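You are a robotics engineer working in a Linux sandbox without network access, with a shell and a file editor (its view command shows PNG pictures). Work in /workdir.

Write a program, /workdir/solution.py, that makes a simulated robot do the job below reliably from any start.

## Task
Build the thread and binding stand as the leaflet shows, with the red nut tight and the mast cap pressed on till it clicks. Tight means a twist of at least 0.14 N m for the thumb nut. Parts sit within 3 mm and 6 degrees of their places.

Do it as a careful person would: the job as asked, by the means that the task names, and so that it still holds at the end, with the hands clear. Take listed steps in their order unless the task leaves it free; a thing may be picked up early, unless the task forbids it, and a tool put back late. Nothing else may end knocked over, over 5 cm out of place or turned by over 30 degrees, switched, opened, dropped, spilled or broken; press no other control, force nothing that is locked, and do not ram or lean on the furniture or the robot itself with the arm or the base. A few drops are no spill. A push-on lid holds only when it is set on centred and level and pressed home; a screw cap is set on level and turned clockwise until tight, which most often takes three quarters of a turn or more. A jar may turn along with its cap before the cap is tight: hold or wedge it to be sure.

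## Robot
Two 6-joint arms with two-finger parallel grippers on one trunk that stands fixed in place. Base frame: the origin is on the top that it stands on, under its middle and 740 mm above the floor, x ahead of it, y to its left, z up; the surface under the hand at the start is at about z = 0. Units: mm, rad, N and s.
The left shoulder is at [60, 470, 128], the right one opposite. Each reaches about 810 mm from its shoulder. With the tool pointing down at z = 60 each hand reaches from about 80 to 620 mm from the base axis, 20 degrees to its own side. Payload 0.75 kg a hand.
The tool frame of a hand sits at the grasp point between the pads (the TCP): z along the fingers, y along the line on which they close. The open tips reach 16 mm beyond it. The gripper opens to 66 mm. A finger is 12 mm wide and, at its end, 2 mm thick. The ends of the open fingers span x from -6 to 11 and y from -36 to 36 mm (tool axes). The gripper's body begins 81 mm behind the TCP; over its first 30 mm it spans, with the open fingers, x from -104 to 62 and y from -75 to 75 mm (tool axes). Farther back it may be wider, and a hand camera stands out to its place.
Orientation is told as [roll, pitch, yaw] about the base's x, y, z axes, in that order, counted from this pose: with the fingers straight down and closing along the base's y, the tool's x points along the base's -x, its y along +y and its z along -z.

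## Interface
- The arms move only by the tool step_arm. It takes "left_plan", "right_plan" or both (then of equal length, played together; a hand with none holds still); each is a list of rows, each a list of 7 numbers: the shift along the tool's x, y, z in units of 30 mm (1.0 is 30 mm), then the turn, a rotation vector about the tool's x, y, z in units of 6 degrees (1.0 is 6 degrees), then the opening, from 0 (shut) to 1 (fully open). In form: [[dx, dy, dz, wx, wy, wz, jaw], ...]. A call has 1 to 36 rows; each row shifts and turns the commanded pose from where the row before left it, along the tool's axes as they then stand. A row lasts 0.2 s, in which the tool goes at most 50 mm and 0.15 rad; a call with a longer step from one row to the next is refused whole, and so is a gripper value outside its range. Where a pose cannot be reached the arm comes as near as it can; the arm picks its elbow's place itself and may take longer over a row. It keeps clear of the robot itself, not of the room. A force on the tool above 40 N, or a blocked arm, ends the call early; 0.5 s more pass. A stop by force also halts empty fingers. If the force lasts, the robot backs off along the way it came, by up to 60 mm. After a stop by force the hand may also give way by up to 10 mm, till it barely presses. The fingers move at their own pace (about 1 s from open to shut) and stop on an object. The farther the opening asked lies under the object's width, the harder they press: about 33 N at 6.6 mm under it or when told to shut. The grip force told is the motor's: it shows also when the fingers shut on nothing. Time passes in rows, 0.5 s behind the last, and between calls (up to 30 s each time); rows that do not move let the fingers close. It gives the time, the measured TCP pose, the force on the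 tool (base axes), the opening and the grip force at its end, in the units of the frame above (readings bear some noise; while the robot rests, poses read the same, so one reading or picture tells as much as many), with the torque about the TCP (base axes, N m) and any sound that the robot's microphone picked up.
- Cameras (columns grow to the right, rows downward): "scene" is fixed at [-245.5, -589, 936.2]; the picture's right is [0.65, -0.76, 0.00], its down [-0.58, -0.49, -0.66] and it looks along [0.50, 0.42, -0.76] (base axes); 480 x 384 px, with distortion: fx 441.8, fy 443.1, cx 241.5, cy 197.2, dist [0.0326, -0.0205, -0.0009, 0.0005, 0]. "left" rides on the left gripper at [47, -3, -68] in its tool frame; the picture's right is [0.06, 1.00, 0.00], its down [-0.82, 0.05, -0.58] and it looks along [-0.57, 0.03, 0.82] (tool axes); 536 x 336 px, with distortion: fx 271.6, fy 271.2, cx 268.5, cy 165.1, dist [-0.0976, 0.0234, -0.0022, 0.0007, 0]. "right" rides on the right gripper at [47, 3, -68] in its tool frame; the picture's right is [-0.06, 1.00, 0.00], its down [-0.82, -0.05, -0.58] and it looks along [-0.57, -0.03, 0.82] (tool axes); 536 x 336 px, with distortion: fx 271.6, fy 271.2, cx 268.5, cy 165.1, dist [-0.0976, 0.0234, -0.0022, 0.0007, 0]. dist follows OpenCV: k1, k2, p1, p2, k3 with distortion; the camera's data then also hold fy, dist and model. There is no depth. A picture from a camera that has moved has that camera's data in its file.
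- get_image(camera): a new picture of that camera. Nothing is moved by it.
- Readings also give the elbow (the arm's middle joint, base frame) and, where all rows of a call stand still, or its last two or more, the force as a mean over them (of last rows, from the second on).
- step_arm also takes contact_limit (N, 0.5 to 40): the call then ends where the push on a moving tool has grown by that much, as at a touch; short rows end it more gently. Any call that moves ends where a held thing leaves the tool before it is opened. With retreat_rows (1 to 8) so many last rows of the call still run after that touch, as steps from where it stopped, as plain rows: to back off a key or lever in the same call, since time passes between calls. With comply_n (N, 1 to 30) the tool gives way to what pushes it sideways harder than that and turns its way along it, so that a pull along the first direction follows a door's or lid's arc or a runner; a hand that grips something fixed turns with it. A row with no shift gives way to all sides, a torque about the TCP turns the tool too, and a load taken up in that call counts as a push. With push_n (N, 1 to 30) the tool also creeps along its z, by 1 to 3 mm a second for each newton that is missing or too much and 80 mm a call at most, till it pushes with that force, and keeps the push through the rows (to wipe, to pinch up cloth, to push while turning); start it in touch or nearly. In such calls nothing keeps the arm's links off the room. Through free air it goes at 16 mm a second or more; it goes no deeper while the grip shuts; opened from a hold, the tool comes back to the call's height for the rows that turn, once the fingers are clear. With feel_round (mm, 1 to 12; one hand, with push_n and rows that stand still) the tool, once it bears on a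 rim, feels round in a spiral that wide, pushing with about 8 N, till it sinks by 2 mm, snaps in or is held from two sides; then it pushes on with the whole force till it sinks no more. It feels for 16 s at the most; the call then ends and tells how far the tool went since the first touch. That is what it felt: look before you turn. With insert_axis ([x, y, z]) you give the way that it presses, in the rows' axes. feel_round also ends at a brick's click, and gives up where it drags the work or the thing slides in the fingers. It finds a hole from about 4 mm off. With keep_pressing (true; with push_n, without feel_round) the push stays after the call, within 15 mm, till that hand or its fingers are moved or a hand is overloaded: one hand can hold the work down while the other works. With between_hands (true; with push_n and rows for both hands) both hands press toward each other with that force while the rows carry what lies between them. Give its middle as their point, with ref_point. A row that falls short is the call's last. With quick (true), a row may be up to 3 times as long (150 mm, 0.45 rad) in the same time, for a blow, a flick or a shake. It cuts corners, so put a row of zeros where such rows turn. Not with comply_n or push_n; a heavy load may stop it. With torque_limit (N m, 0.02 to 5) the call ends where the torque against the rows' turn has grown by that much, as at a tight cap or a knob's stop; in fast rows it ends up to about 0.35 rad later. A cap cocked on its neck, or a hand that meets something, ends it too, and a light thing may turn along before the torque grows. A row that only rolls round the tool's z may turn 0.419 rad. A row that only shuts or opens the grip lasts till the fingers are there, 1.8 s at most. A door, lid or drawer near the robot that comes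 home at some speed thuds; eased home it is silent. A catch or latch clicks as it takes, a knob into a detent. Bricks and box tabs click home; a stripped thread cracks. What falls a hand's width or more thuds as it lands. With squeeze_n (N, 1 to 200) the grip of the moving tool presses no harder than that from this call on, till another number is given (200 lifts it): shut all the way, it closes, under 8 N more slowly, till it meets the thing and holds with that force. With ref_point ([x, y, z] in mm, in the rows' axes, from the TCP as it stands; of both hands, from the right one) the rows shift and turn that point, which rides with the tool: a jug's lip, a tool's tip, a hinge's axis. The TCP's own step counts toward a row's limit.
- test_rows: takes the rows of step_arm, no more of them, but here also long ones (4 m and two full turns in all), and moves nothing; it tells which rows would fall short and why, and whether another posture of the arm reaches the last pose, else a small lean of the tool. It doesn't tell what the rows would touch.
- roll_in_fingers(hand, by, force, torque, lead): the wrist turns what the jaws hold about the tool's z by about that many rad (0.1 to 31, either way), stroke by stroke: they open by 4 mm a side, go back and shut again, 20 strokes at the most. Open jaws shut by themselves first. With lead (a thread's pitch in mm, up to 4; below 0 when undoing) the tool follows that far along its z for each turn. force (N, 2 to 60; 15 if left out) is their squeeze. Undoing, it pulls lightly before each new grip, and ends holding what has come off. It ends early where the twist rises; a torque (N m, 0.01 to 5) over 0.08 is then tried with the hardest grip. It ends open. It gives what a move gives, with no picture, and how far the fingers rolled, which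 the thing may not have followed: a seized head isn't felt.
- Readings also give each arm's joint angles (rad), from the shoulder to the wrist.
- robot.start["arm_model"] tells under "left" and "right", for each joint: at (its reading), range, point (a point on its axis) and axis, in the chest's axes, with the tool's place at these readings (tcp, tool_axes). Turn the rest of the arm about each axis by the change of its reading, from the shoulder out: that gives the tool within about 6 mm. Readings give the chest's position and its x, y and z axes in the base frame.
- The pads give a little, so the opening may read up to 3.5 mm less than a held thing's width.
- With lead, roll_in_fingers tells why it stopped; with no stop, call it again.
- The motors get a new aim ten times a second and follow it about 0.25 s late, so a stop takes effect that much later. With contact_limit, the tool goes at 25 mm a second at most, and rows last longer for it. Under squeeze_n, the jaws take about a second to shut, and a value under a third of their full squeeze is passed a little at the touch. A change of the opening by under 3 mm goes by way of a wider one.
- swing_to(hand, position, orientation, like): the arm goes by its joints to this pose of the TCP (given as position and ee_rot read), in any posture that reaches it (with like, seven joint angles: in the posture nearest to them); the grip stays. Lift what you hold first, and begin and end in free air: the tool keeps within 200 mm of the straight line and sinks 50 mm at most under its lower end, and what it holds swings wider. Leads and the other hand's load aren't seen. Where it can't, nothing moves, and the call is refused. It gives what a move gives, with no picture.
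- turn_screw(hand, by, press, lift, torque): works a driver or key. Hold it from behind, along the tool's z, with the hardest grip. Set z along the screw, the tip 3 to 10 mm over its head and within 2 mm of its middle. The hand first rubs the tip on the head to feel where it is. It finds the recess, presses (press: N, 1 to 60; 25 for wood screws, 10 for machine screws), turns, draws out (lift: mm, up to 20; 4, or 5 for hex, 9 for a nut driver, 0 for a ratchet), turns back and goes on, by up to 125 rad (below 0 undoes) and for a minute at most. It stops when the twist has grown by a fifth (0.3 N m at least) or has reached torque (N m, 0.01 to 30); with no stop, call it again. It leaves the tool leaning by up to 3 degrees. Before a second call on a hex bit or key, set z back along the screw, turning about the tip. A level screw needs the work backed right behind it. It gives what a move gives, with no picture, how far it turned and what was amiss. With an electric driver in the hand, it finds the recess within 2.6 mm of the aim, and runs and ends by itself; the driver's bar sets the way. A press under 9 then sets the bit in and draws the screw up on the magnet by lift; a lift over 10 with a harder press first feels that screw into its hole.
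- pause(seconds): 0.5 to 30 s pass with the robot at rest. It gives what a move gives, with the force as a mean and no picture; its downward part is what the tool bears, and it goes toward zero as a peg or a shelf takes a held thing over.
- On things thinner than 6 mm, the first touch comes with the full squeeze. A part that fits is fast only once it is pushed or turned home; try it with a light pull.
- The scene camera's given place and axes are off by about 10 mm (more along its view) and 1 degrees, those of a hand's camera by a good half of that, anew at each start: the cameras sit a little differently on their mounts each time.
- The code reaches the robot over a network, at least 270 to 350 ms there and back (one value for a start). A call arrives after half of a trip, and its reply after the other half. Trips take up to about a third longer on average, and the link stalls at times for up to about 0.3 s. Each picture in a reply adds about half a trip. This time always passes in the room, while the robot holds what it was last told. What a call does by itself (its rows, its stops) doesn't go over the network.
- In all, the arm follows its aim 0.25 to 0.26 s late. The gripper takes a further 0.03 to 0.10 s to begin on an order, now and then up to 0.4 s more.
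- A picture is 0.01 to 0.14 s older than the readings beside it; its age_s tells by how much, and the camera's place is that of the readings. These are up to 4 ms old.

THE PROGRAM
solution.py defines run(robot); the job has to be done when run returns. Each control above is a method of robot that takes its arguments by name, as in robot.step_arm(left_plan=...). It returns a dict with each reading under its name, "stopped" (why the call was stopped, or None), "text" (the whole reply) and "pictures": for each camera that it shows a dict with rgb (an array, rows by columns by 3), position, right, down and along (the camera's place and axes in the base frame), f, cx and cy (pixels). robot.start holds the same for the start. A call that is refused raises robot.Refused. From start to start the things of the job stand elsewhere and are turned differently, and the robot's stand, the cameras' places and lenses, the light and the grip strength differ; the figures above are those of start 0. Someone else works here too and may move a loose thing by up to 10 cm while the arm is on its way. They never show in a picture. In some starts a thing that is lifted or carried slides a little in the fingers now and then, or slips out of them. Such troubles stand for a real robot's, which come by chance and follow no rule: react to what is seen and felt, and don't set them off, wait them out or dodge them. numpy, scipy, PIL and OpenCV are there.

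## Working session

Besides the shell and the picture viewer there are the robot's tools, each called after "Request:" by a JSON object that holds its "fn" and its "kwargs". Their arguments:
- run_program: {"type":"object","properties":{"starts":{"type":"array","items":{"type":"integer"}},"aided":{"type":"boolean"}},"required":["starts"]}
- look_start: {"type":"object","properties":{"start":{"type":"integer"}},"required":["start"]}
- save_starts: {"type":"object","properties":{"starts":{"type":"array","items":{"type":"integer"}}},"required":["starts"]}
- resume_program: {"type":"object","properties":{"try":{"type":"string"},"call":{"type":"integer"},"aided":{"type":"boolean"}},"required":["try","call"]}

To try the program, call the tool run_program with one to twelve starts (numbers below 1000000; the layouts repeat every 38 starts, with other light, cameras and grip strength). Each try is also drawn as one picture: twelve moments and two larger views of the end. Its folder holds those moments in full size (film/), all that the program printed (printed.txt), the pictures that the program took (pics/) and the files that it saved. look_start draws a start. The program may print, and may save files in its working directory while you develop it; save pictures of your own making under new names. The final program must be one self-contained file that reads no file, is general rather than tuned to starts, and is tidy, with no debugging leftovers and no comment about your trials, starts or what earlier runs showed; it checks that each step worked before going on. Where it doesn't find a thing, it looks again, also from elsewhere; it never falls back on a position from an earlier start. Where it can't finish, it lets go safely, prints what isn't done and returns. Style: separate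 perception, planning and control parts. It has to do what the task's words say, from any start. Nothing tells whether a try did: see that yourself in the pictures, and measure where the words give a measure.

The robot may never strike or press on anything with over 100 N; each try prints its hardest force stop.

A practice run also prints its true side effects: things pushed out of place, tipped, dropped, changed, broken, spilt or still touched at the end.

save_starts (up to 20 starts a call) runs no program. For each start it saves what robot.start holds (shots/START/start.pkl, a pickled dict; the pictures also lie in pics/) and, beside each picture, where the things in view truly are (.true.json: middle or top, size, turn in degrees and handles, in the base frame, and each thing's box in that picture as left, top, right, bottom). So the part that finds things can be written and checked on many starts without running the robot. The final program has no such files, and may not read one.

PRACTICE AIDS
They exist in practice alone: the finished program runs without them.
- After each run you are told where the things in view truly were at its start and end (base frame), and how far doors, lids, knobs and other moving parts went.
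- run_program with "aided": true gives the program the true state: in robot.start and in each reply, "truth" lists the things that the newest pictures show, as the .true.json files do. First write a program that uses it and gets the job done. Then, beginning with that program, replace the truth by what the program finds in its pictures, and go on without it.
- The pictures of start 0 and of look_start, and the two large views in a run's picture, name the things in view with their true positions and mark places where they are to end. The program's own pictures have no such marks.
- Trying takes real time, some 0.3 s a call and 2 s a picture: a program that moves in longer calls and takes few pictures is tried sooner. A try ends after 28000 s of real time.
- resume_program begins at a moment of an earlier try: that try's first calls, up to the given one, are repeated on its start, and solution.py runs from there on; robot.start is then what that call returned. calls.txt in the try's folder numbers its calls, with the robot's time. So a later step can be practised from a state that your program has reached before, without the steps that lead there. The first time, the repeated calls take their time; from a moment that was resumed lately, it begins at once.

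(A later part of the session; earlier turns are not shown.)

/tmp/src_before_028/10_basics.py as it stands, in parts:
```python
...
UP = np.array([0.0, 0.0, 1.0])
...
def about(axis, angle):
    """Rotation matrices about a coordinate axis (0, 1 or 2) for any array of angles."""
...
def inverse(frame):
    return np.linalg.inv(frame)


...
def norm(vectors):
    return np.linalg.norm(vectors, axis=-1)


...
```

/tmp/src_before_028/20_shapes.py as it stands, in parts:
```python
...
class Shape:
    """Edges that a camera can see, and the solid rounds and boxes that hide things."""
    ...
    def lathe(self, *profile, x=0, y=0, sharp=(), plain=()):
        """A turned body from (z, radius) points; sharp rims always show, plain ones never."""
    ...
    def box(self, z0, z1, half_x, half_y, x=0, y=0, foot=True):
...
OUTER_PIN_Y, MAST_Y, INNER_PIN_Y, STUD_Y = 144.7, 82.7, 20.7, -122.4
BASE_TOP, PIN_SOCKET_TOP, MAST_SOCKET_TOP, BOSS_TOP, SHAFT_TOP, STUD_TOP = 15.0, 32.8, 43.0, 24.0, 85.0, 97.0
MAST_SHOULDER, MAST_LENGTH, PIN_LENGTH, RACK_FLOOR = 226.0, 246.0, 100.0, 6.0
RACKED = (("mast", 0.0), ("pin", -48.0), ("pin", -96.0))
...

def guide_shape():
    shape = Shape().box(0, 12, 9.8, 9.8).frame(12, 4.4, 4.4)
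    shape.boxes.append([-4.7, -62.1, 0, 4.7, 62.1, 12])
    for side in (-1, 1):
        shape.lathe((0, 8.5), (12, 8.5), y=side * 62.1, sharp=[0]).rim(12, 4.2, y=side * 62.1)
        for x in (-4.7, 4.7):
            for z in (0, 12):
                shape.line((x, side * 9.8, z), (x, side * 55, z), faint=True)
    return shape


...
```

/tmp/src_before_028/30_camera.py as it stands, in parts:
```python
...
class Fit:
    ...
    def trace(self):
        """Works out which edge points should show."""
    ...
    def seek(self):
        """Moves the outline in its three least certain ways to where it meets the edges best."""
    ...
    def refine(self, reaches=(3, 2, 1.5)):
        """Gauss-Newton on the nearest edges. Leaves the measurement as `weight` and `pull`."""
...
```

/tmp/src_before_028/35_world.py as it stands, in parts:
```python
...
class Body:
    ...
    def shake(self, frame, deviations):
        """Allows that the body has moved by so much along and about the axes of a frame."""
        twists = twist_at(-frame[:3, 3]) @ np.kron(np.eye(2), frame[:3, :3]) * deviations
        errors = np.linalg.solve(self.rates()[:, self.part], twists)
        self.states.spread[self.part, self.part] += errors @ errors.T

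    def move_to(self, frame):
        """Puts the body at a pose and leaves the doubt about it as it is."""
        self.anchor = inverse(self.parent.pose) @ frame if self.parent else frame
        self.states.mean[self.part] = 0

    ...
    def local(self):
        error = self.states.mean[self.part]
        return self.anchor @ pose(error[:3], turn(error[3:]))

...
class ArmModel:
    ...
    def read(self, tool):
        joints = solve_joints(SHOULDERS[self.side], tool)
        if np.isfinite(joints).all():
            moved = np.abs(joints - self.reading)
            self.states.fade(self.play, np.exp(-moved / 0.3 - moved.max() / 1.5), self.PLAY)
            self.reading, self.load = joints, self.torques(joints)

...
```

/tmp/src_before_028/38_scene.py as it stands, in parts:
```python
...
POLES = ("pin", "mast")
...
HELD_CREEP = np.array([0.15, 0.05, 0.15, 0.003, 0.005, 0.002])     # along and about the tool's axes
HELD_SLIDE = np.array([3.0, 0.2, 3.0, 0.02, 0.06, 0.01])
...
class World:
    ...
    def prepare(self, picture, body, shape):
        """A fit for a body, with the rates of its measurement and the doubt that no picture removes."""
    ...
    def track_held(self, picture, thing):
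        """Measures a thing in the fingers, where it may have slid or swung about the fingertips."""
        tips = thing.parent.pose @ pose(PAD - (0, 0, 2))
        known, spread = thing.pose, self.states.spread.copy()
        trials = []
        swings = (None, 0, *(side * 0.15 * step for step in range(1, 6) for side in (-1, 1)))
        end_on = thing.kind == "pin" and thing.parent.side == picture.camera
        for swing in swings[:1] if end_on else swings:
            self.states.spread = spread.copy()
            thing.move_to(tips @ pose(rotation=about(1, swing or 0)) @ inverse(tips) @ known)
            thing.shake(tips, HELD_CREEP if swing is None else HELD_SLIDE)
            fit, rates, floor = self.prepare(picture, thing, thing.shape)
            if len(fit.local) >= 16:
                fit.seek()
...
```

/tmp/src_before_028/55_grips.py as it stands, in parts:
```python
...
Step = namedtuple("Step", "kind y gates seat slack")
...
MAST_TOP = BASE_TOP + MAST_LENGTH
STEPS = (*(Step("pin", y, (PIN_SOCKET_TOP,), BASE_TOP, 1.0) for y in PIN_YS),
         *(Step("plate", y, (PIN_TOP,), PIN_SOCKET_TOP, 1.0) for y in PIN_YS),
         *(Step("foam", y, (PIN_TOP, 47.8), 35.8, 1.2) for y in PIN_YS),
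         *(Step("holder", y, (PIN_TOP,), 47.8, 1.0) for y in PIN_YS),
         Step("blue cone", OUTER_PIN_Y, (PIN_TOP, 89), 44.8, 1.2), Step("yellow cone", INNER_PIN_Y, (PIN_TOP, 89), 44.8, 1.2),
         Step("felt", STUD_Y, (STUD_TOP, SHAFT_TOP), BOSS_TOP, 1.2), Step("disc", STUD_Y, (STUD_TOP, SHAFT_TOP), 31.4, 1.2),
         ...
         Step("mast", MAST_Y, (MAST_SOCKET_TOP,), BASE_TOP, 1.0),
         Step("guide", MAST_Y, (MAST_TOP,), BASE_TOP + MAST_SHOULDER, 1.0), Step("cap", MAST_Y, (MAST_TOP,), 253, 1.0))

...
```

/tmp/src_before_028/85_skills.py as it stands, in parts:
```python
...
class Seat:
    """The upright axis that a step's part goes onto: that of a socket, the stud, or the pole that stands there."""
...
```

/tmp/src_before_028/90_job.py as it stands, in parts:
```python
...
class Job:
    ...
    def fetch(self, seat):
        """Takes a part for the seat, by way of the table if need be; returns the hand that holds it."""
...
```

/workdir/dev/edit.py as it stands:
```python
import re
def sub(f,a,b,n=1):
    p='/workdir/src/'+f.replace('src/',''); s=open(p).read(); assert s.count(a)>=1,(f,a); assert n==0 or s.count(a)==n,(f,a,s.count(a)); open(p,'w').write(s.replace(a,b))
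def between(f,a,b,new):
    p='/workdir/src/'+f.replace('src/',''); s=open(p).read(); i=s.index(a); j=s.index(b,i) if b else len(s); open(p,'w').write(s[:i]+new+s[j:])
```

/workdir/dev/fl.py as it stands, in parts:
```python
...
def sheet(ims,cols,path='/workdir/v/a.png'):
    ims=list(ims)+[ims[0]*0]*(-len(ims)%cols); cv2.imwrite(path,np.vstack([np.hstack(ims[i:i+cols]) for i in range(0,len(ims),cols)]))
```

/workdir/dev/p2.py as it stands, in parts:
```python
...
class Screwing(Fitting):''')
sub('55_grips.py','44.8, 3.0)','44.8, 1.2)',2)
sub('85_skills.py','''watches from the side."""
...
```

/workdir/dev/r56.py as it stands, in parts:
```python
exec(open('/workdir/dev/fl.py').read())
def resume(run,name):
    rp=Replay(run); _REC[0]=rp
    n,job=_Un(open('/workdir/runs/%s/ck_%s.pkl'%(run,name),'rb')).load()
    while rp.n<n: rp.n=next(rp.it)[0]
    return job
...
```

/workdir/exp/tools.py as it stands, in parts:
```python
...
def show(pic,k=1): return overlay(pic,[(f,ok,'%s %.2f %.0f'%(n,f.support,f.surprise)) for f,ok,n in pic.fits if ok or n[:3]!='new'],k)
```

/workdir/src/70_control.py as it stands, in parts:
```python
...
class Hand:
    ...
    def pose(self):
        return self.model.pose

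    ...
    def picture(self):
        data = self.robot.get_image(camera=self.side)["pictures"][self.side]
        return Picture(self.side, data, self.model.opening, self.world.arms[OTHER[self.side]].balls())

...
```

View /workdir/v/a.png

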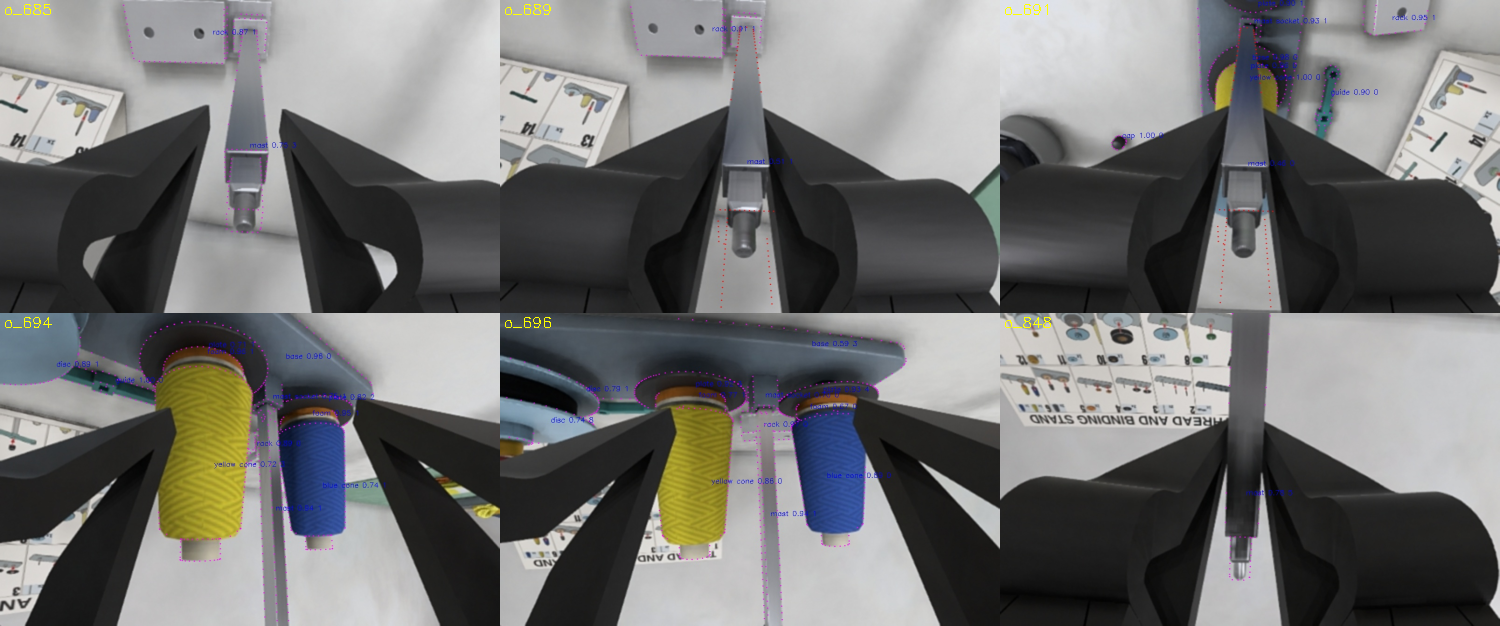

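```bash
cd /workdir && sed -n 250,300p src/38_scene.py; cat > /tmp/t.py <<'EOF'
import re,glob,numpy as np
for d in sorted(glob.glob('/workdir/runs/02[1-7]_*/trace.txt')):
    last=None
    for l in open(d):
        if ' carry ' in l: last=None
        m=re.match(r'(\d+)\s+look (\w+) \d+ failed (\[.*?\]) \[.*?\] ([a-z ]+) \[(.*?)\] \[(.*?)\]',l)
        if not m: continue
        k=m[4]; p=np.array(m[5].split(),float)
        if "'%s'"%k in m[3]: print(d.split('/')[-2],m[1],m[2],'FAILED',k,m[3])
        if last is not None and abs(np.linalg.norm(p)-np.linalg.norm(last))>3: print(d.split('/')[-2],m[1],m[2],'jump',k,last,p)
        last=p
EOF
python /tmp/t.py | cut -c1-150
```

```text
            return None
        _, fit, rates, floor, spread = max(trials, key=lambda trial: trial[0])
        picture.fits.append((fit, fit.support > 0.55, thing.kind))
        if fit.support > 0.55:
            self.states.spread = spread
            thing.move_to(fit.start)
            self.accept(fit, rates, floor)
        return fit.support > 0.55

    def absorb(self, picture, subjects=()):
        """Updates everything that a picture shows, the plainest things first; returns those that were measured."""
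        def plainness(thing):
            share = picture.shows(to_world(thing.pose, np.vstack(thing.shape.hulls))).mean()
            return (thing.place != "hand", thing.kind not in POLES,
                    share ** 1.5 * min(thing.shape.radius / norm(thing.position - picture.eye), 0.1))

        self.aim(picture)
        verdicts = {}
        for thing in sorted(self.things, key=plainness, reverse=True):
            verdicts[thing] = self.track(picture, thing)
            if verdicts[thing] is False and thing in subjects and thing.place != "hand":
                verdicts[thing] = self.regain(picture, thing)
        free = (picture.blocked | picture.arm_silhouette() | picture.screened(self.screens())) == 0
        for thing, verdict in verdicts.items():
            if verdict is False and thing.place == "table" and self.is_gone(picture, thing):
                self.forget(thing)
            elif thing.kind != "leaflet" and (verdict is not False or thing.place != "table" or thing.kind not in COLOURS):
                free &= grown(picture.silhouette(thing.shape.hulls, thing.pose), 2) == 0
        found = [thing for kind in COLOURS if len(self.all(kind, "stand", "hand")) < COUNTS.get(kind, 1)
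                 for thing in self.discover(picture, kind, free)]
        picture.free = free
        return [thing for thing, verdict in verdicts.items() if verdict] + found

    def is_gone(self, picture, thing):
        """Whether the picture shows bare table where the thing should be."""
        area = (picture.silhouette(thing.shape.hulls, thing.pose) > 0) & (picture.blocked == 0)
        if thing.kind not in COLOURS or area.sum() < 40:
            return False
        shades = picture.shades[area]
        return np.mean((shades[:, 2] > -0.35) & (norm(shades[:, :2]) < 0.06)) > 0.75

    def discover(self, picture, kind, free):
        """New things of a kind among the free pixels, which shrink by what is found."""
        colour, found, shape = colour_mask(picture, kind), [], SHAPES[kind]
        blobs = cv2.morphologyEx((colour & free).astype(np.uint8), cv2.MORPH_OPEN, np.ones((3, 3), np.uint8))
        count, labels, stats, centres = cv2.connectedComponentsWithStats(blobs)
        for blob in np.argsort(-stats[1:, 4])[:8] + 1:
            spot = picture.at_height(centres[blob], shape.centre[2])[0]
            if (stats[blob, 4] < 14 or not all(low < v < high for v, (low, high) in zip(spot, TABLE))
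                    or norm(spot - picture.eye) > 620):
                continue
021_start1 377 left FAILED yellow cone ['yellow cone']
021_start1 379 left FAILED yellow cone ['yellow cone']
021_start19 380 left FAILED yellow cone ['plate', 'yellow cone']
021_start19 548 left FAILED disc ['stud', 'foam', 'roll', 'disc', 'base']
021_start2 341 left FAILED blue cone ['blue cone']
021_start2 377 left FAILED yellow cone ['yellow cone']
021_start21 192 right FAILED foam ['plate', 'foam']
021_start21 500 right FAILED roll ['roll']
021_start21 502 right jump roll [  3.56 -31.61  32.06] [  4.3  -29.36  40.49]
021_start3 479 right FAILED roll ['roll']
023_start12 59 left FAILED pin ['guide', 'rack', 'pin']
023_start3 384 right jump yellow cone [61.88  0.26 81.49] [63.51  0.37 87.14]
023_start3 404 right jump yellow cone [64.61  0.33 85.56] [63.85  0.59 80.76]
023_start6 128 left FAILED yellow cone ['rack', 'yellow cone']
023_start8 52 left FAILED pin ['rack', 'pin']
023_start8 122 left FAILED yellow cone ['yellow cone']
023_start8 198 right FAILED cap ['foam', 'cap']
024_start2 332 left jump collar [ 4.63 -0.05 20.32] [6.000e+00 1.000e-02 2.352e+01]
024_start2 337 left jump collar [6.000e+00 1.000e-02 2.352e+01] [ 4.64 -0.09 20.72]
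024_start31 85 right FAILED pin ['pin']
024_start33 108 left jump plate [ 8.77  0.15 21.1 ] [10.58  0.08 26.04]
024_start33 298 left FAILED yellow cone ['yellow cone']
024_start33 301 right FAILED yellow cone ['yellow cone']
024_start33 324 right jump yellow cone [69.23  1.87 72.19] [31.04  3.74 99.64]
024_start33 332 right jump yellow cone [31.04  3.74 99.64] [-25.32   3.96 110.55]
024_start33 337 left jump yellow cone [-25.32   3.96 110.55] [-10.24   5.07 116.03]
024_start33 356 right FAILED yellow cone ['base', 'yellow cone']
024_start33 358 right FAILED yellow cone ['yellow cone']
026_start41 410 right jump yellow cone [6.698e+01 6.000e-02 7.992e+01] [63.7   0.3  89.78]
026_start41 413 right jump yellow cone [63.7   0.3  89.78] [63.01  0.67 84.89]
026_start48 54 right FAILED pin ['rack', 'pin']
027_start50 344 left FAILED blue cone ['blue cone']
027_start51 52 left FAILED pin ['pin']
027_start51 498 right FAILED roll ['roll']
027_start51 689 left FAILED mast ['mast']
027_start51 691 left FAILED mast ['mast']
027_start51 848 left jump mast [171.11  -4.37  80.13] [178.3   -0.95  84.75]
027_start53 166 right FAILED plate ['plate', 'foam', 'rack', 'mast socket', 'socket', 'guide', 'collar']
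027_start53 166 right jump plate [ 4.4   0.12 20.23] [ 5.21  0.21 14.15]
027_start53 168 right jump plate [ 5.21  0.21 14.15] [ 4.04  0.21 20.26]
027_start53 224 right FAILED plate ['guide', 'plate', 'mast socket', 'holder', 'foam', 'socket', 'base', 'rack']
027_start53 224 right jump plate [ 4.35  0.22 20.5 ] [ 3.49  0.21 16.36]
027_start53 240 right FAILED plate ['plate', 'mast socket', 'foam', 'rack']
027_start53 244 right FAILED plate ['plate', 'mast socket', 'foam', 'rack']
027_start53 248 right FAILED plate ['plate', 'mast socket', 'foam', 'rack', 'pin']
027_start53 252 right FAILED plate ['guide', 'plate', 'mast socket', 'foam', 'rack']
027_start53 255 right FAILED plate ['guide', 'plate', 'mast socket', 'foam', 'rack']
027_start53 257 right jump plate [ 3.44  0.22 15.9 ] [ 4.36  0.12 20.11]
027_start53 712 left FAILED collar ['collar']
027_start54 359 left FAILED blue cone ['blue cone']
027_start55 134 right FAILED plate ['plate', 'rack', 'foam', 'foam', 'mast socket', 'socket']
027_start55 357 left FAILED blue cone ['blue cone']
027_start55 362 right jump blue cone [52.28  2.62 89.48] [50.01  1.98 95.36]
027_start55 380 right jump blue cone [50.01  1.98 95.36] [49.59  0.96 91.91]
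027_start56 538 right jump disc [ 4.25  0.16 20.13] [ 4.76  0.11 25.51]
027_start56 576 right FAILED roll ['roll']
027_start57 344 left FAILED blue cone ['blue cone']
027_start58 650 left jump collar [ 5.67 -0.14 17.94] [ 0.47 -0.11 23.07]
027_start59 572 right jump collar [ 9.04 -0.14 20.33] [ 7.58 -0.12 24.19]
027_start59 707 right FAILED guide ['guide']
```

```bash
cd /workdir && sed -n 95,252p src/30_camera.py; sed -n 200,235p src/20_shapes.py
```

```text
                & (np.abs(directions @ self.tool[:3, 1]) > 0.4))

    def silhouette(self, hulls, frame):
        mask = np.zeros_like(self.blocked)
        for hull in hulls:
            local = to_local(self.pose, to_world(frame, hull))
            if local[:, 2].max() > 10:
                corners = np.rint(self.pixels(local) * 8).astype(np.int32)
                cv2.fillConvexPoly(mask, cv2.convexHull(corners), 1, shift=3)
        return mask

    def block_fingers(self, tool, margin):
        self.tool = tool
        hulls = [hull for corners in FINGER_HULLS for hull in finger_places(corners, self.opening)]
        shares = np.linspace(0, 1, 8)[:, None, None, None]
        hulls = [(hull[:, None] * shares + hull * (1 - shares)).reshape(-1, 3) for hull in hulls]
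        self.blocked |= grown(self.silhouette(hulls, tool), margin)

    def arm_silhouette(self):
        mask = np.zeros_like(self.blocked)
        local = to_local(self.pose, self.other_arm.centres)
        for centre, pixel, radius in zip(local, self.pixels(local), self.other_arm.radii):
            if centre[2] > radius:
                cv2.circle(mask, np.rint(pixel).astype(int).tolist(), int(1.25 * (radius + 2) * self.focal[0] / centre[2]), 1, -1)
        return mask

    def edge_quality(self, pixels, normals, masked):
        """How well the picture has an edge across each normal; clutter counts as nothing."""
        spots = np.clip(np.rint(pixels).astype(int), 0, self.size - 1)
        xx, xy, yy = np.moveaxis(self.structure[spots[..., 1], spots[..., 0]], -1, 0)
        across = normals[..., 0] ** 2 * xx + 2 * normals[..., 0] * normals[..., 1] * xy + normals[..., 1] ** 2 * yy
        excess = np.sqrt(np.maximum(across, 0)) - 1.5 * np.sqrt(np.maximum(xx + yy - across, 0))
        return np.tanh(excess / 5) * (self.blocked[spots[..., 1], spots[..., 0]] * masked == 0)

    def nearest_edges(self, pixels, normals, reach):
        """Offset along each normal to the best edge within reach, and its contrast per pixel."""
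        steps = np.arange(-reach - 1, reach + 1.01, 0.5)
        profile = 0
        for side in (-0.8, 0, 0.8):
            spots = (pixels + side * normals[:, ::-1] * (1, -1))[:, None] + steps[:, None] * normals[:, None]
            profile = profile + cv2.remap(self.image, spots.astype(np.float32), None, cv2.INTER_CUBIC,
                                          borderMode=cv2.BORDER_REPLICATE) / 3
        slope, steps = norm(profile[:, 2:] - profile[:, :-2]) / math.sqrt(3), steps[1:-1]
        peaks = (slope[:, 1:-1] >= slope[:, :-2]) & (slope[:, 1:-1] > slope[:, 2:])
        merit = peaks * np.sqrt(slope[:, 1:-1]) * np.exp(-0.5 * (steps[1:-1] / (0.6 * reach)) ** 2)
        rows, best = np.arange(len(pixels)), merit.argmax(axis=1) + 1
        before, peak, after = (slope[rows, best + i] for i in (-1, 0, 1))
        offsets = steps[best] + 0.25 * (before - after) / np.minimum(before - 2 * peak + after, -1e-6)
        found = merit.max(axis=1) > 0
        return np.where(found, offsets, 0), np.where(found, peak, 0)


class Fit:
    """Fits a shape to a picture's edges. `spread` is the covariance of its pose relative to the camera
    (shift of its origin, then turn, in base axes); `blockers` are (shape, pose) that may hide it."""

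    def __init__(self, picture, shape, frame, spread, blockers=()):
        self.picture, self.shape, self.start, self.spread = picture, shape, frame, spread
        self.blockers = [(solid, where) for solid, where in blockers if self.may_hide(solid, where)]
        self.blockers.append((picture.other_arm, np.eye(4)))
        self.change = np.zeros(6)
        self.support, self.match, self.surprise = 0.0, 0.0, 0.0
        self.trace()

    @property
    def frame(self):
        return pose(self.start[:3, 3] + self.change[:3], turn(self.change[3:]) @ self.start[:3, :3])

    def may_hide(self, solid, where):
        sights = [to_world(frame, shape.centre) - self.picture.eye
                  for shape, frame in ((self.shape, self.start), (solid, where))]
        near, far = norm(sights[0]), norm(sights[1])
        apart = math.acos(np.clip(sights[0] @ sights[1] / near / far, -1, 1))
        return apart < 1.5 * (self.shape.radius / near + solid.radius / far) + 0.05

    def trace(self):
        """Works out which edge points should show."""
        picture, frame = self.picture, self.frame
        eye = to_local(frame, picture.eye)
        local, directions = self.shape.outline(eye, min(2.5 / picture.focal[0], 0.2 * self.shape.radius / norm(eye)))
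        points = to_world(frame, local)
        between = picture.spans_gap(points, directions @ frame[:3, :3].T)
        keep = picture.shows(points, ~between)
        for solid, where in self.blockers:
            keep[keep] = ~solid.hides(to_local(where, points[keep]), to_local(where, picture.eye), margin=-0.5)
        self.share = keep.sum() / max(len(keep), 1)
        self.local, self.directions, self.between = local[keep], directions[keep], between[keep]

    def linearise(self):
        """Pixels and normals of the edge points, and each pixel's change with the pose: (n, 2, 6)."""
        frame = self.frame
        points = to_world(frame, self.local)
        pixels, slopes = self.picture.slopes(points)
        tangents = np.einsum("nij,nj->ni", slopes, self.directions @ frame[:3, :3].T)
        normals = tangents[:, ::-1] * (-1, 1) / (norm(tangents)[:, None] + 1e-9)
        return pixels, normals, np.concatenate([slopes, np.cross((points - frame[:3, 3])[:, None], slopes)], axis=-1)

    def seek(self):
        """Moves the outline in its three least certain ways to where it meets the edges best."""
        stride = max(1, len(self.local) // 120)
        pixels, normals, rates, masked = (values[::stride] for values in (*self.linearise(), ~self.between))
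        variances, axes = np.linalg.eigh(self.spread)
        root = axes * np.sqrt(np.maximum(variances, 0))
        rows = np.einsum("ni,nij->nj", normals, rates)
        ways = root @ np.linalg.svd(rows @ root, full_matrices=False)[2][:3].T
        swings = np.percentile(np.abs(rows @ ways), 95, axis=0) + 1e-6
        reach = np.minimum(3.5 * swings, 50)
        if reach.max() < 2.5:
            return
        step = 1.3
        while np.prod(2 * (reach // step) + 1) > 12000:
            step *= 1.15
        grid = np.stack(np.meshgrid(*(np.arange(-count, count + 1) * step / swing
                                      for count, swing in zip(reach // step, swings))), axis=-1).reshape(-1, 3)
        grid = grid[norm(grid) < 3.7]
        moved = pixels + (grid @ (rates @ ways).reshape(-1, 3).T).reshape(len(grid), -1, 2)
        merit = self.picture.edge_quality(moved, normals, masked).mean(axis=1) - 0.012 * norm(grid) ** 2
        self.change = self.change + ways @ grid[merit.argmax()]
        self.trace()

    def refine(self, reaches=(3, 2, 1.5)):
        """Gauss-Newton on the nearest edges. Leaves the measurement as `weight` and `pull`."""
        for reach in reaches:
            if len(self.local) < 10:
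                return False
            pixels, normals, _ = self.linearise()
            offsets, contrast = self.picture.nearest_edges(pixels, normals, reach)
            targets = pixels + offsets[:, None] * normals
            trust = np.clip((contrast - 1.5) / 10, 0, 1) * 3 / reach ** 2
            for _ in range(3):
                pixels, _, rates = self.linearise()
                misses = ((targets - pixels) * normals).sum(axis=1)
                rows = np.einsum("ni,nij->nj", normals, rates)
                weights = trust / (1 + (misses / (0.35 * reach)) ** 2)
                self.weight = rows.T @ (rows * weights[:, None])
                self.pull = rows.T @ (weights * (misses + rows @ self.change))
                self.change = self.spread @ np.linalg.solve(np.eye(6) + self.weight @ self.spread, self.pull)
            if reach > 2:
                self.trace()
        self.support = float(np.mean((np.abs(misses) < 0.9) & (contrast > 2.5)))
        self.match = float(np.mean(np.exp(-(misses / 0.8) ** 2) * np.tanh(contrast / 5)))
        self.surprise = float(self.change @ np.linalg.solve(self.spread + 1e-9 * np.eye(6), self.change))
        return True


def fit_to_all(pictures, shape, frame, loose, blockers):
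    """Fits a pose to the edges in all pictures; returns how well they bear it out, and the pose.
    `loose` tells how far the shape's middle may be off along and about the base axes."""
    blur = np.diag(np.square([0.5] * 3 + [0.005] * 3))
    for share, reaches in ((1, (6, 4)), (0.7, (4, 3)), (0.4, (3, 2)), (0.2, (2, 1.5))):
        carry = twist_at(-frame[:3, :3] @ shape.centre)
        spread = carry @ np.diag(np.square(share * np.array(loose))) @ carry.T
        fits = [Fit(picture, shape, frame, spread + blur, blockers) for picture in pictures]
        fits = [fit for fit in fits if fit.refine(reaches)]
        terms = sum((np.linalg.solve(np.eye(6) + fit.weight @ blur, np.c_[fit.weight, fit.pull]) for fit in fits), np.zeros((6, 7)))
        change = spread @ np.linalg.solve(np.eye(6) + terms[:, :6] @ spread, terms[:, 6])
        frame = pose(frame[:3, 3] + change[:3], turn(change[3:]) @ frame[:3, :3])
    return sum(fit.match * fit.share for fit in fits) / (0.4 + sum(fit.share for fit in fits)), frame
    "socket": Shape().lathe((0, 11.8), (17.5, 11.8), plain=[0], sharp=[1]).rim(17.5, 4.1),
    "mast socket": Shape().box(0, 28, 10.9, 10.9).frame(28, 6.4, 6.4),
    "stud": stud_shape(),
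    "rack": Shape().box(0, 31.4, 28.2, 45.9, y=-69.8).box(RACK_FLOOR, 38.4, 14.7, 14.7),
    "leaflet": Shape().box(0, 297, 1.5, 210, x=1.5),
    "arm foot": Shape().lathe((0, 108), (75, 98)).lathe((75, 62), (130, 62)).box(0, 60, 60, 45, x=-140),
    "post": post_shape(),
    "pin": Shape().lathe((0, 3.2), (0.8, 4), (PIN_LENGTH - 0.8, 4), (PIN_LENGTH, 3.2)),
    "plate": Shape().puck(2.9, 46, 0.3).lathe((2.9, 10.9), (15, 10.9), sharp=[0, 1]).rim(15, 4.25),
    "foam": Shape().puck(9, 28.9, 0.6).rim(9, 11.7),
    "holder": Shape().lathe((0, 15.3), (35, 13.1), (41, 11), sharp=[0, 2]).rim(41, 4.3),
    "blue cone": cone_shape(),
    "yellow cone": cone_shape(),
    "felt": Shape().puck(8, 20, 0.9).rim(8, 5.3),
    "disc": Shape().puck(3.9, 65, 0.3).lathe((3.9, 17.9), (15, 17.9), plain=[0], sharp=[1]).rim(15, 5.2),
    "roll": Shape().puck(22, 48, 1.3).rim(22, 22.6).rim(22, 19.5),
    "collar": Shape().puck(12, 12, 0.9).rim(12, 5.3),
    "nut": Shape().lathe((0, 10), (3.8, 10), plain=[1]).lathe((3.8, 15.7), (14.8, 15.7), (16, 14.5)).rim(16, 3.9),
    "mast": Shape().box(0, MAST_SHOULDER, 6, 6).box(MAST_SHOULDER, MAST_LENGTH, 4, 4, foot=False),
    "guide": guide_shape(),
    "cap": Shape().lathe((0, 8.8), (11.6, 8.8), (14.7, 7.4), sharp=[0]),
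}.items()}
SHAPES["base"] = reduce(lambda shape, fitting: shape.join(SHAPES[fitting[0]], 0, fitting[1], BASE_TOP),
                        FITTINGS, deck_shape()).done()

# A finger, from the middle of the closed jaws (tool axes): the edges that the hand's camera
# sees, and the corners of its blade and root.
FINGER_EDGES = np.array([[(8.5, 1.15, 15.15), (16.1, 18.35, -23.3)], [(9.0, 0, 14.4), (-1.1, -0.1, 14.3)],
                         [(-0.7, -0.25, 16.0), (-18.3, 4.7, -32.5)]])
FINGER_HULLS = ([(9, 0, 15.5), (8.5, 1.3, 15.5), (-1, -0.2, 15.5), (20.5, 28, -45), (20, 5, -45),
                 (-30, 7.5, -62), (-30, 36, -62)],
                [(x, y, z) for x, z in ((19, -40), (26, -47), (26, -60), (-25, -62)) for y in (6.5, 42)])
FULL_OPENING = 66.0
PAD = np.array([4.0, 0.0, 15.5])        # middle of the fingertips' ends, in the tool frame
```

```bash
cd /workdir && cat > /tmp/t.py <<'EOF'
import re,glob,numpy as np,collections
seq=collections.defaultdict(list)
for d in sorted(glob.glob('/workdir/runs/0[12]*/trace.txt')):
    cur=None
    for l in open(d):
        m=re.match(r'(\d+) down ([a-z ]+) \[(.*?)\]',l)
        if ' carry ' in l or '=====' in l or 'SETBACK' in l: cur=None
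        if m:
            if cur is None: cur=[d.split('/')[-2],m[1]]; seq[m[2]].append(cur)
            cur.append(round(float(m[3].split()[2]),1))
for k,v in seq.items():
    print(k,len(v),'n>1:',sum(len(c)>3 for c in v),'last',np.percentile([c[-1] for c in v],[0,5,50,95,100]))
    for c in v:
        if len(c)>5 or (k in('pin','mast') and len(c)>3): print('    ',*c[:16],len(c)-2)
EOF
python /tmp/t.py | cut -c1-150
```

```text
pin 78 n>1: 14 last [12.7   14.285 15.2   15.8   17.3  ]
     018_start0 63 33.2 15.2 2
     018_start2 60 31.9 14.2 2
     018_start3 59 32.9 32.7 32.8 32.8 32.6 33.4 33.1 32.8 32.3 32.2 32.9 33.1 32.8 32.6 24
     019_start3 65 33.2 15.6 2
     021_start0 63 33.7 33.5 33.5 33.4 15.4 5
     021_start28 99 32.9 14.1 2
     023_start17 64 33.7 15.6 2
     024_start23 89 32.9 32.9 33.1 15.6 4
     024_start32 62 33.1 15.1 2
     027_start52 62 34.4 18.3 16.9 3
     027_start53 62 34.3 34.2 33.9 33.7 34.2 33.7 15.2 7
     027_start56 98 31.3 31.5 31.6 31.5 15.4 5
     027_start58 67 34.2 15.8 2
     027_start59 93 33.2 14.5 2
plate 68 n>1: 9 last [32.  32.5 33.1 33.6 34.1]
     018_start2 125 115.0 115.1 115.2 115.2 115.1 115.2 33.1 7
     027_start53 240 37.7 37.5 36.8 37.4 33.3 5
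     027_start61 171 114.9 114.8 114.8 114.8 33.3 5
foam 62 n>1: 12 last [35.3   35.805 36.2   36.895 37.8  ]
holder 60 n>1: 5 last [46.9   47.895 48.5   49.1   49.2  ]
     021_start0 331 115.3 115.4 115.4 115.4 115.5 48.5 6
     027_start58 287 115.9 115.9 115.8 115.8 48.7 5
mast 28 n>1: 4 last [13.6   14.5   15.25  16.795 21.   ]
     019_start7 67 43.6 15.1 2
     021_start34 735 43.2 15.1 2
     024_start25 84 44.6 16.6 2
     027_start51 703 29.9 29.6 29.0 28.9 28.4 28.2 27.7 27.7 27.1 26.3 28.8 28.1 27.9 27.6 30
guide 29 n>1: 10 last [235.1  239.66 240.8  242.06 259.6 ]
     019_start4 99 260.6 261.8 261.3 261.5 259.6 260.5 259.0 260.4 260.3 258.1 262.7 261.7 260.0 259.5 30
     019_start4 309 260.8 259.0 262.1 260.4 257.8 240.9 6
     020_start7 101 252.7 253.3 253.0 242.3 4
     024_start31 225 252.6 252.6 252.4 252.7 252.8 240.8 6
cap 27 n>1: 8 last [243.4  253.89 254.4  255.37 262.4 ]
     019_start1 123 261.8 259.4 260.8 261.6 262.2 262.3 261.7 259.8 260.8 260.7 259.6 260.9 261.2 260.1 29
     019_start4 368 262.2 262.3 260.3 262.1 260.8 258.0 258.9 261.6 260.6 262.9 261.3 262.2 262.4 260.3 30
     021_start7 839 262.3 262.6 262.2 262.5 255.2 5
     024_start25 220 263.1 263.0 263.6 263.4 264.9 264.8 264.5 264.3 264.3 264.4 266.3 243.4 12
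     027_start57 767 258.9 260.7 260.3 260.4 255.3 5
felt 32 n>1: 5 last [23.6  23.71 24.3  24.7  24.8 ]
disc 61 n>1: 3 last [24.8 31.  31.8 56.8 57. ]
     027_start53 653 84.2 81.7 84.0 84.1 84.6 84.5 84.6 56.0 8
roll 30 n>1: 0 last [37.    37.88  39.35  41.165 42.6  ]
collar 28 n>1: 9 last [66.1   68.25  71.9   72.565 72.7  ]
     024_start2 298 97.2 96.5 84.0 84.0 85.2 81.9 84.8 66.1 8
yellow cone 31 n>1: 1 last [44.1 45.  45.5 46.2 61.9]
blue cone 28 n>1: 0 last [43.3   43.94  45.8   46.465 46.6  ]
nut 32 n>1: 4 last [82.1   92.265 93.1   94.045 94.3  ]
     021_start34 654 97.5 97.5 97.5 97.6 92.9 5
     021_start7 627 97.0 96.5 96.3 96.1 99.3 99.2 93.8 7
     027_start55 643 97.0 96.8 96.7 96.5 93.2 5
```

```bash
cd /workdir && export OMP_NUM_THREADS=1 OPENBLAS_NUM_THREADS=1 && cat > /tmp/e.py <<'EOF'
import sys; sys.path.insert(0,'/workdir/dev')
from edit import *
f='/workdir/src/38_scene.py'
s=open(f).read()
a=s.index("        trials = []\n        swings = (None"); b=s.index("        self.states.spread = spread\n        thing.move_to(known)")
s=s[:a]+'''        slips, trials = [(0, 0, HELD_CREEP)], []
        if thing.kind != "pin" or thing.parent.side != picture.camera:         # its own hand sees a pin end on
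            slips += [(swing, 0, HELD_SLIDE) for swing in sorted(0.15 * np.arange(-5, 6), key=abs)]
            slips += [(0, slide, HELD_SLIDE) for slide in range(5, 31, 5) if thing.kind in POLES]
        for tried, (swing, slide, doubt) in enumerate(slips, 1):
            self.states.spread = spread.copy()
            thing.move_to(tips @ pose(rotation=about(1, swing)) @ inverse(tips) @ known @ pose(-slide * UP))
            thing.shake(tips, doubt)
            fit, rates, floor = self.prepare(picture, thing, thing.shape)
            if len(fit.local) >= 16:
                fit.seek()
                if fit.refine():
                    merit = fit.match - 0.004 * fit.surprise - 0.04 * (tried > 1) - 0.1 * abs(swing) - 0.002 * slide
                    trials.append((merit, fit, rates, floor, self.states.spread))
            if tried == 2 and (not trials or max(trial[1].support for trial in trials) > 0.7):
                break
'''+s[b:]
open(f,'w').write(s)
EOF
python /tmp/e.py && cat > /tmp/t.py <<'EOF'
__name__='x'
exec(open('/workdir/dev/r56.py').read())
import glob
for d in sorted(glob.glob('/workdir/runs/027_*'))+sorted(glob.glob('/workdir/runs/024_start[23][51]')):
    run=d.split('/')[-1]
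    if not os.path.exists(d+'/ck_16.pkl'): continue
    try:
        job=resume(run,'16'); w=job.world
        if not hasattr(w,'racked'): w.racked=[RACKED[0]]
        fits=[]
        _ab=World.absorb
        def ab(s,p,sub=()):
            r=_ab(s,p,sub); fits.append([(round(f.support,2),round(f.match,2)) for f,ok,n in p.fits if n=='mast']); return r
        World.absorb=ab
        seat=Seat(w,STEPS[16]); hand=job.fetch(seat)
        print(run,hand.held.local[:3,3],norm(hand.held.local[:3,3]),hand.held.local[:2,2]*57,fits[-1])
    except Exception as e: print(run,repr(e))
    World.absorb=_ab
EOF
time python /tmp/t.py
```

```text
027_start50 [ 35.1   -1.64 183.73] 187.0605524778648 [-9.92  0.53] [(0.89, 0.81)]
027_start51 [  2.22  -1.66 213.17] 213.19082915182497 [1.21 0.43] [(0.65, 0.57)]
027_start52 [ 61.29  -1.91 173.15] 183.68685571368695 [-19.18   0.62] [(0.95, 0.9)]
027_start53 [ 32.92   0.19 181.59] 184.55336552027111 [-10.2   -0.02] [(0.65, 0.54)]
027_start54 [ 64.11  -0.54 176.82] 188.0833002650939 [-19.53   0.14] [(0.95, 0.87)]
027_start55 [ 32.94   0.24 183.86] 186.78773440920793 [-9.53 -0.03] [(0.92, 0.81)]
027_start56 [ 91.83  -0.64 163.97] 187.93427504355736 [-28.51   0.17] [(0.81, 0.71)]
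027_start57 [ 61.08   0.22 174.88] 185.2455173785159 [-19.12  -0.08] [(1.0, 0.98)]
027_start58 [ 91.54   2.09 163.44] 187.34400489614578 [-28.39  -0.59] [(0.95, 0.89)]
027_start59 [ 34.36  -0.68 183.49] 186.68182012590148 [-9.86  0.17] [(0.74, 0.62)]
027_start60 [ 89.11   1.46 163.22] 185.96743416694358 [-28.29  -0.41] [(0.98, 0.92)]
027_start61 [ 62.73  -0.26 174.71] 185.62760441105337 [-19.52   0.15] [(0.87, 0.78)]
real	0m58.468s
user	0m44.213s
sys	0m6.017s
```

```bash
cd /workdir && export OMP_NUM_THREADS=1 OPENBLAS_NUM_THREADS=1 && sed -n 1,100p src/20_shapes.py | sed -n 20,100p; cat > /tmp/t.py <<'EOF'
__name__='x'
exec(open('/workdir/dev/r56.py').read())
ims=[]
for run in ('027_start51','027_start53','027_start59','027_start56'):
    job=resume(run,'16'); w=job.world
    pics=[]
    _ab=World.absorb
    def ab(s,p,sub=()):
        r=_ab(s,p,sub); pics.append(p); return r
    World.absorb=ab
    seat=Seat(w,STEPS[16]); hand=job.fetch(seat); World.absorb=_ab
    ims.append(show(pics[-1],3)[:,500:1050])
sheet(ims,4)
EOF
python /tmp/t.py
```

```text
        return self

    def rim(self, z, radius, x=0, y=0, **options):
        return self.edge(RIM, (x, y, z, radius), (x, y, z, radius), **options)

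    def line(self, start, end, faint=False):
        return self.edge(LINE, (*start, 0), (*end, 0), faint=faint)

    def lathe(self, *profile, x=0, y=0, sharp=(), plain=()):
        """A turned body from (z, radius) points; sharp rims always show, plain ones never."""
        for i, (z, radius) in enumerate(profile):
            if i not in plain:
                self.rim(z, radius, x, y, faint=i not in sharp)
        for (z0, r0), (z1, r1) in zip(profile, profile[1:]):
            self.rounds.append([x, y, z0, r0, z1, r1])
            self.edge(FLANK, (x, y, z0, r0), (x, y, z1, r1))
        return self

    def puck(self, height, radius, bevel):
        return self.lathe((0, radius - bevel), (bevel, radius), (height - bevel, radius),
                          (height, radius - bevel))

    def frame(self, z, half_x, half_y, x=0, y=0):
        corners = [(x + i * half_x, y + j * half_y, z) for i, j in ((-1, -1), (1, -1), (1, 1), (-1, 1))]
        for start, end in zip(corners, corners[1:] + corners[:1]):
            self.line(start, end)
        return self

    def box(self, z0, z1, half_x, half_y, x=0, y=0, foot=True):
        self.boxes.append([x - half_x, y - half_y, z0, x + half_x, y + half_y, z1])
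        for z in (z1, z0)[:1 + foot]:
            self.frame(z, half_x, half_y, x, y)
        for i in (-half_x, half_x):
            for j in (-half_y, half_y):
                self.line((x + i, y + j, z0), (x + i, y + j, z1))
        return self

    def join(self, other, x, y, z):
        self.edges += list(other.edges + (x, y, z, 0) * 2)
        self.styles += list(other.styles)
        self.rounds += list(other.rounds + (x, y, z, 0, z, 0))
        self.boxes += list(other.boxes + (x, y, z) * 2)
        return self

    def done(self):
        self.edges, self.styles = np.array(self.edges, float), np.array(self.styles, float)
        self.rounds = np.array(self.rounds, float).reshape(-1, 6)
        self.boxes = np.array(self.boxes, float).reshape(-1, 6)
        angles = np.linspace(0, 2 * np.pi, 24, endpoint=False)
        ring = np.c_[np.cos(angles), np.sin(angles), 0 * angles]
        self.hulls = [np.vstack([ring * r0 + (x, y, z0), ring * r1 + (x, y, z1)])
                      for x, y, z0, r0, z1, r1 in self.rounds]
        self.hulls += [np.array([(x, y, z) for x in box[0::3] for y in box[1::3] for z in box[2::3]])
                       for box in self.boxes]
        points = np.vstack(self.hulls + [self.edges[:, :3], self.edges[:, 4:7]])
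        self.low, self.high = points.min(axis=0), points.max(axis=0)
        self.centre = (self.low + self.high) / 2
        self.radius = norm(points - self.centre).max()
        return self

    def hides(self, points, eye, margin=0.12, span=(0.0, 1.0)):
        """Which points have a solid, shrunk by the margin, on their way to the eye."""
        way = eye - points
        way = np.where(np.abs(way) < 1e-9, 1e-9, way)
        x, y, z0, r0, z1, r1 = self.rounds.T[:, :, None]
        ends = np.stack([z0 + margin - points[:, 2], z1 - margin - points[:, 2]]) / way[:, 2]
        first, last = np.maximum(ends.min(axis=0), span[0]), np.minimum(ends.max(axis=0), span[1])
        slope = (r1 - r0) / (z1 - z0)
        dx, dy, radius = points[:, 0] - x, points[:, 1] - y, r0 - margin + slope * (points[:, 2] - z0)
        a = way[:, 0] ** 2 + way[:, 1] ** 2 - (slope * way[:, 2]) ** 2
        b = dx * way[:, 0] + dy * way[:, 1] - radius * slope * way[:, 2]
        c = dx ** 2 + dy ** 2 - radius ** 2
        nearest = np.clip(-b / np.where(np.abs(a) < 1e-9, 1e-9, a), first, last)
        depth = np.minimum.reduce([a * t * t + 2 * b * t + c for t in (first, last, nearest)])
        ends = np.stack([self.boxes[:, None, :3] + margin - points,
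                         self.boxes[:, None, 3:] - margin - points]) / way
        return (((depth < 0) & (first < last)).any(axis=0)
                | (np.maximum(ends.min(axis=0).max(axis=2), span[0])
                   < np.minimum(ends.max(axis=0).min(axis=2), span[1])).any(axis=0))

    def distance(self, points):
```

View /workdir/v/a.png

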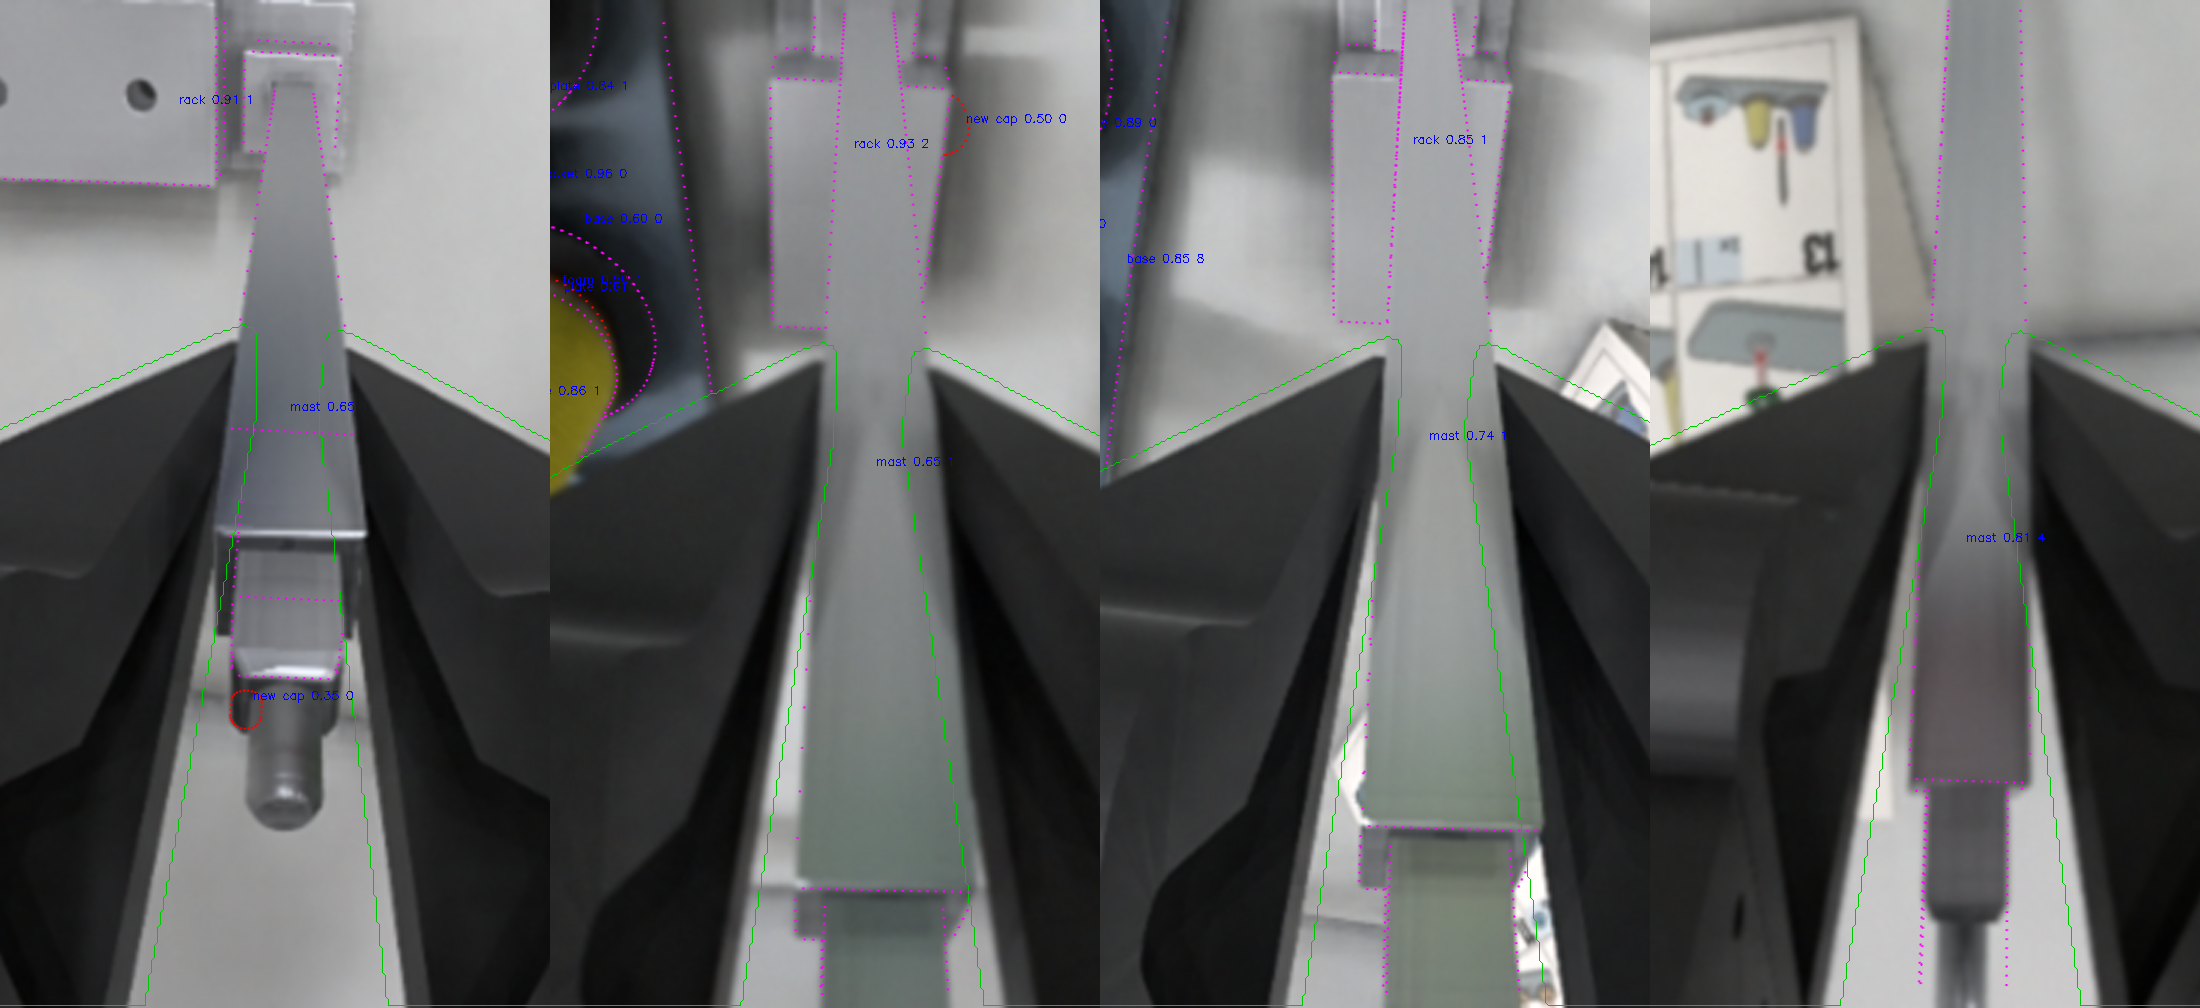

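```bash
cd /workdir && export OMP_NUM_THREADS=1 OPENBLAS_NUM_THREADS=1 && grep -n "MAST_SHOULDER\|MAST_LENGTH\|MAST_TOP\|253" src/*.py | cut -c1-200 && cat > /tmp/e.py <<'EOF'
import sys; sys.path.insert(0,'/workdir/dev')
from edit import *
import os; os.chdir('/workdir/src')
def rep(f,a,b):
    s=open(f).read(); assert s.count(a)==1,(f,a,s.count(a)); open(f,'w').write(s.replace(a,b))
rep('20_shapes.py','MAST_SHOULDER, MAST_LENGTH, PIN_LENGTH, RACK_FLOOR = 226.0, 246.0, 100.0, 6.0','MAST_SHOULDER, MAST_NECK, MAST_LENGTH, PIN_LENGTH, RACK_FLOOR = 226.0, 237.5, 246.0, 100.0, 6.0')
rep('20_shapes.py','''    "mast": Shape().box(0, MAST_SHOULDER, 6, 6).box(MAST_SHOULDER, MAST_LENGTH, 4, 4, foot=False),
''','''    "mast": mast_shape(),
''')
rep('20_shapes.py','''def guide_shape():''','''def mast_shape():
    shape = Shape().box(0, MAST_SHOULDER, 6, 6).box(MAST_SHOULDER, MAST_NECK, 4, 4, foot=False)
    return shape.lathe((MAST_NECK, 2.45), (MAST_LENGTH - 1, 2.45), (MAST_LENGTH, 1.6), plain=[0])


def guide_shape():''')
rep('55_grips.py','''Step("guide", MAST_Y, (MAST_TOP,), BASE_TOP + MAST_SHOULDER, 1.0), Step("cap", MAST_Y, (MAST_TOP,), 253, 1.0))''','''Step("guide", MAST_Y, (MAST_TOP, BASE_TOP + MAST_NECK), BASE_TOP + MAST_SHOULDER, 1.0),
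         Step("cap", MAST_Y, (MAST_TOP,), 253, 1.0))''')
EOF
python /tmp/e.py && python /tmp/t.py && grep -n '"mast"' src/*.py | cut -c1-160
```

```text
src/20_shapes.py:145:MAST_SHOULDER, MAST_LENGTH, PIN_LENGTH, RACK_FLOOR = 226.0, 246.0, 100.0, 6.0
src/20_shapes.py:218:    "mast": Shape().box(0, MAST_SHOULDER, 6, 6).box(MAST_SHOULDER, MAST_LENGTH, 4, 4, foot=False),
src/55_grips.py:11:MAST_TOP = BASE_TOP + MAST_LENGTH
src/55_grips.py:21:         Step("guide", MAST_Y, (MAST_TOP,), BASE_TOP + MAST_SHOULDER, 1.0), Step("cap", MAST_Y, (MAST_TOP,), 253, 1.0))
src/20_shapes.py:146:RACKED = (("mast", 0.0), ("pin", -48.0), ("pin", -96.0))
src/20_shapes.py:223:    "mast": mast_shape(),
src/38_scene.py:18:POLES = ("pin", "mast")
src/38_scene.py:19:TURN_MATTERS = ("base", "rack", "guide", "mast", "leaflet")
src/38_scene.py:424:        slack = [0.2, 0.2, 0.05, 0.008, 0.008, 0.02 if kind == "mast" else 1e-5]
src/55_grips.py:20:         Step("mast", MAST_Y, (MAST_SOCKET_TOP,), BASE_TOP, 1.0),
src/55_grips.py:33:    "mast": Grip(12, (170, 190, 210), (0, 10, 20, 30, 40, 50, -15)),
src/55_grips.py:35:SYMMETRY = {"mast": 4, "guide": 2}          # all other parts are round
```

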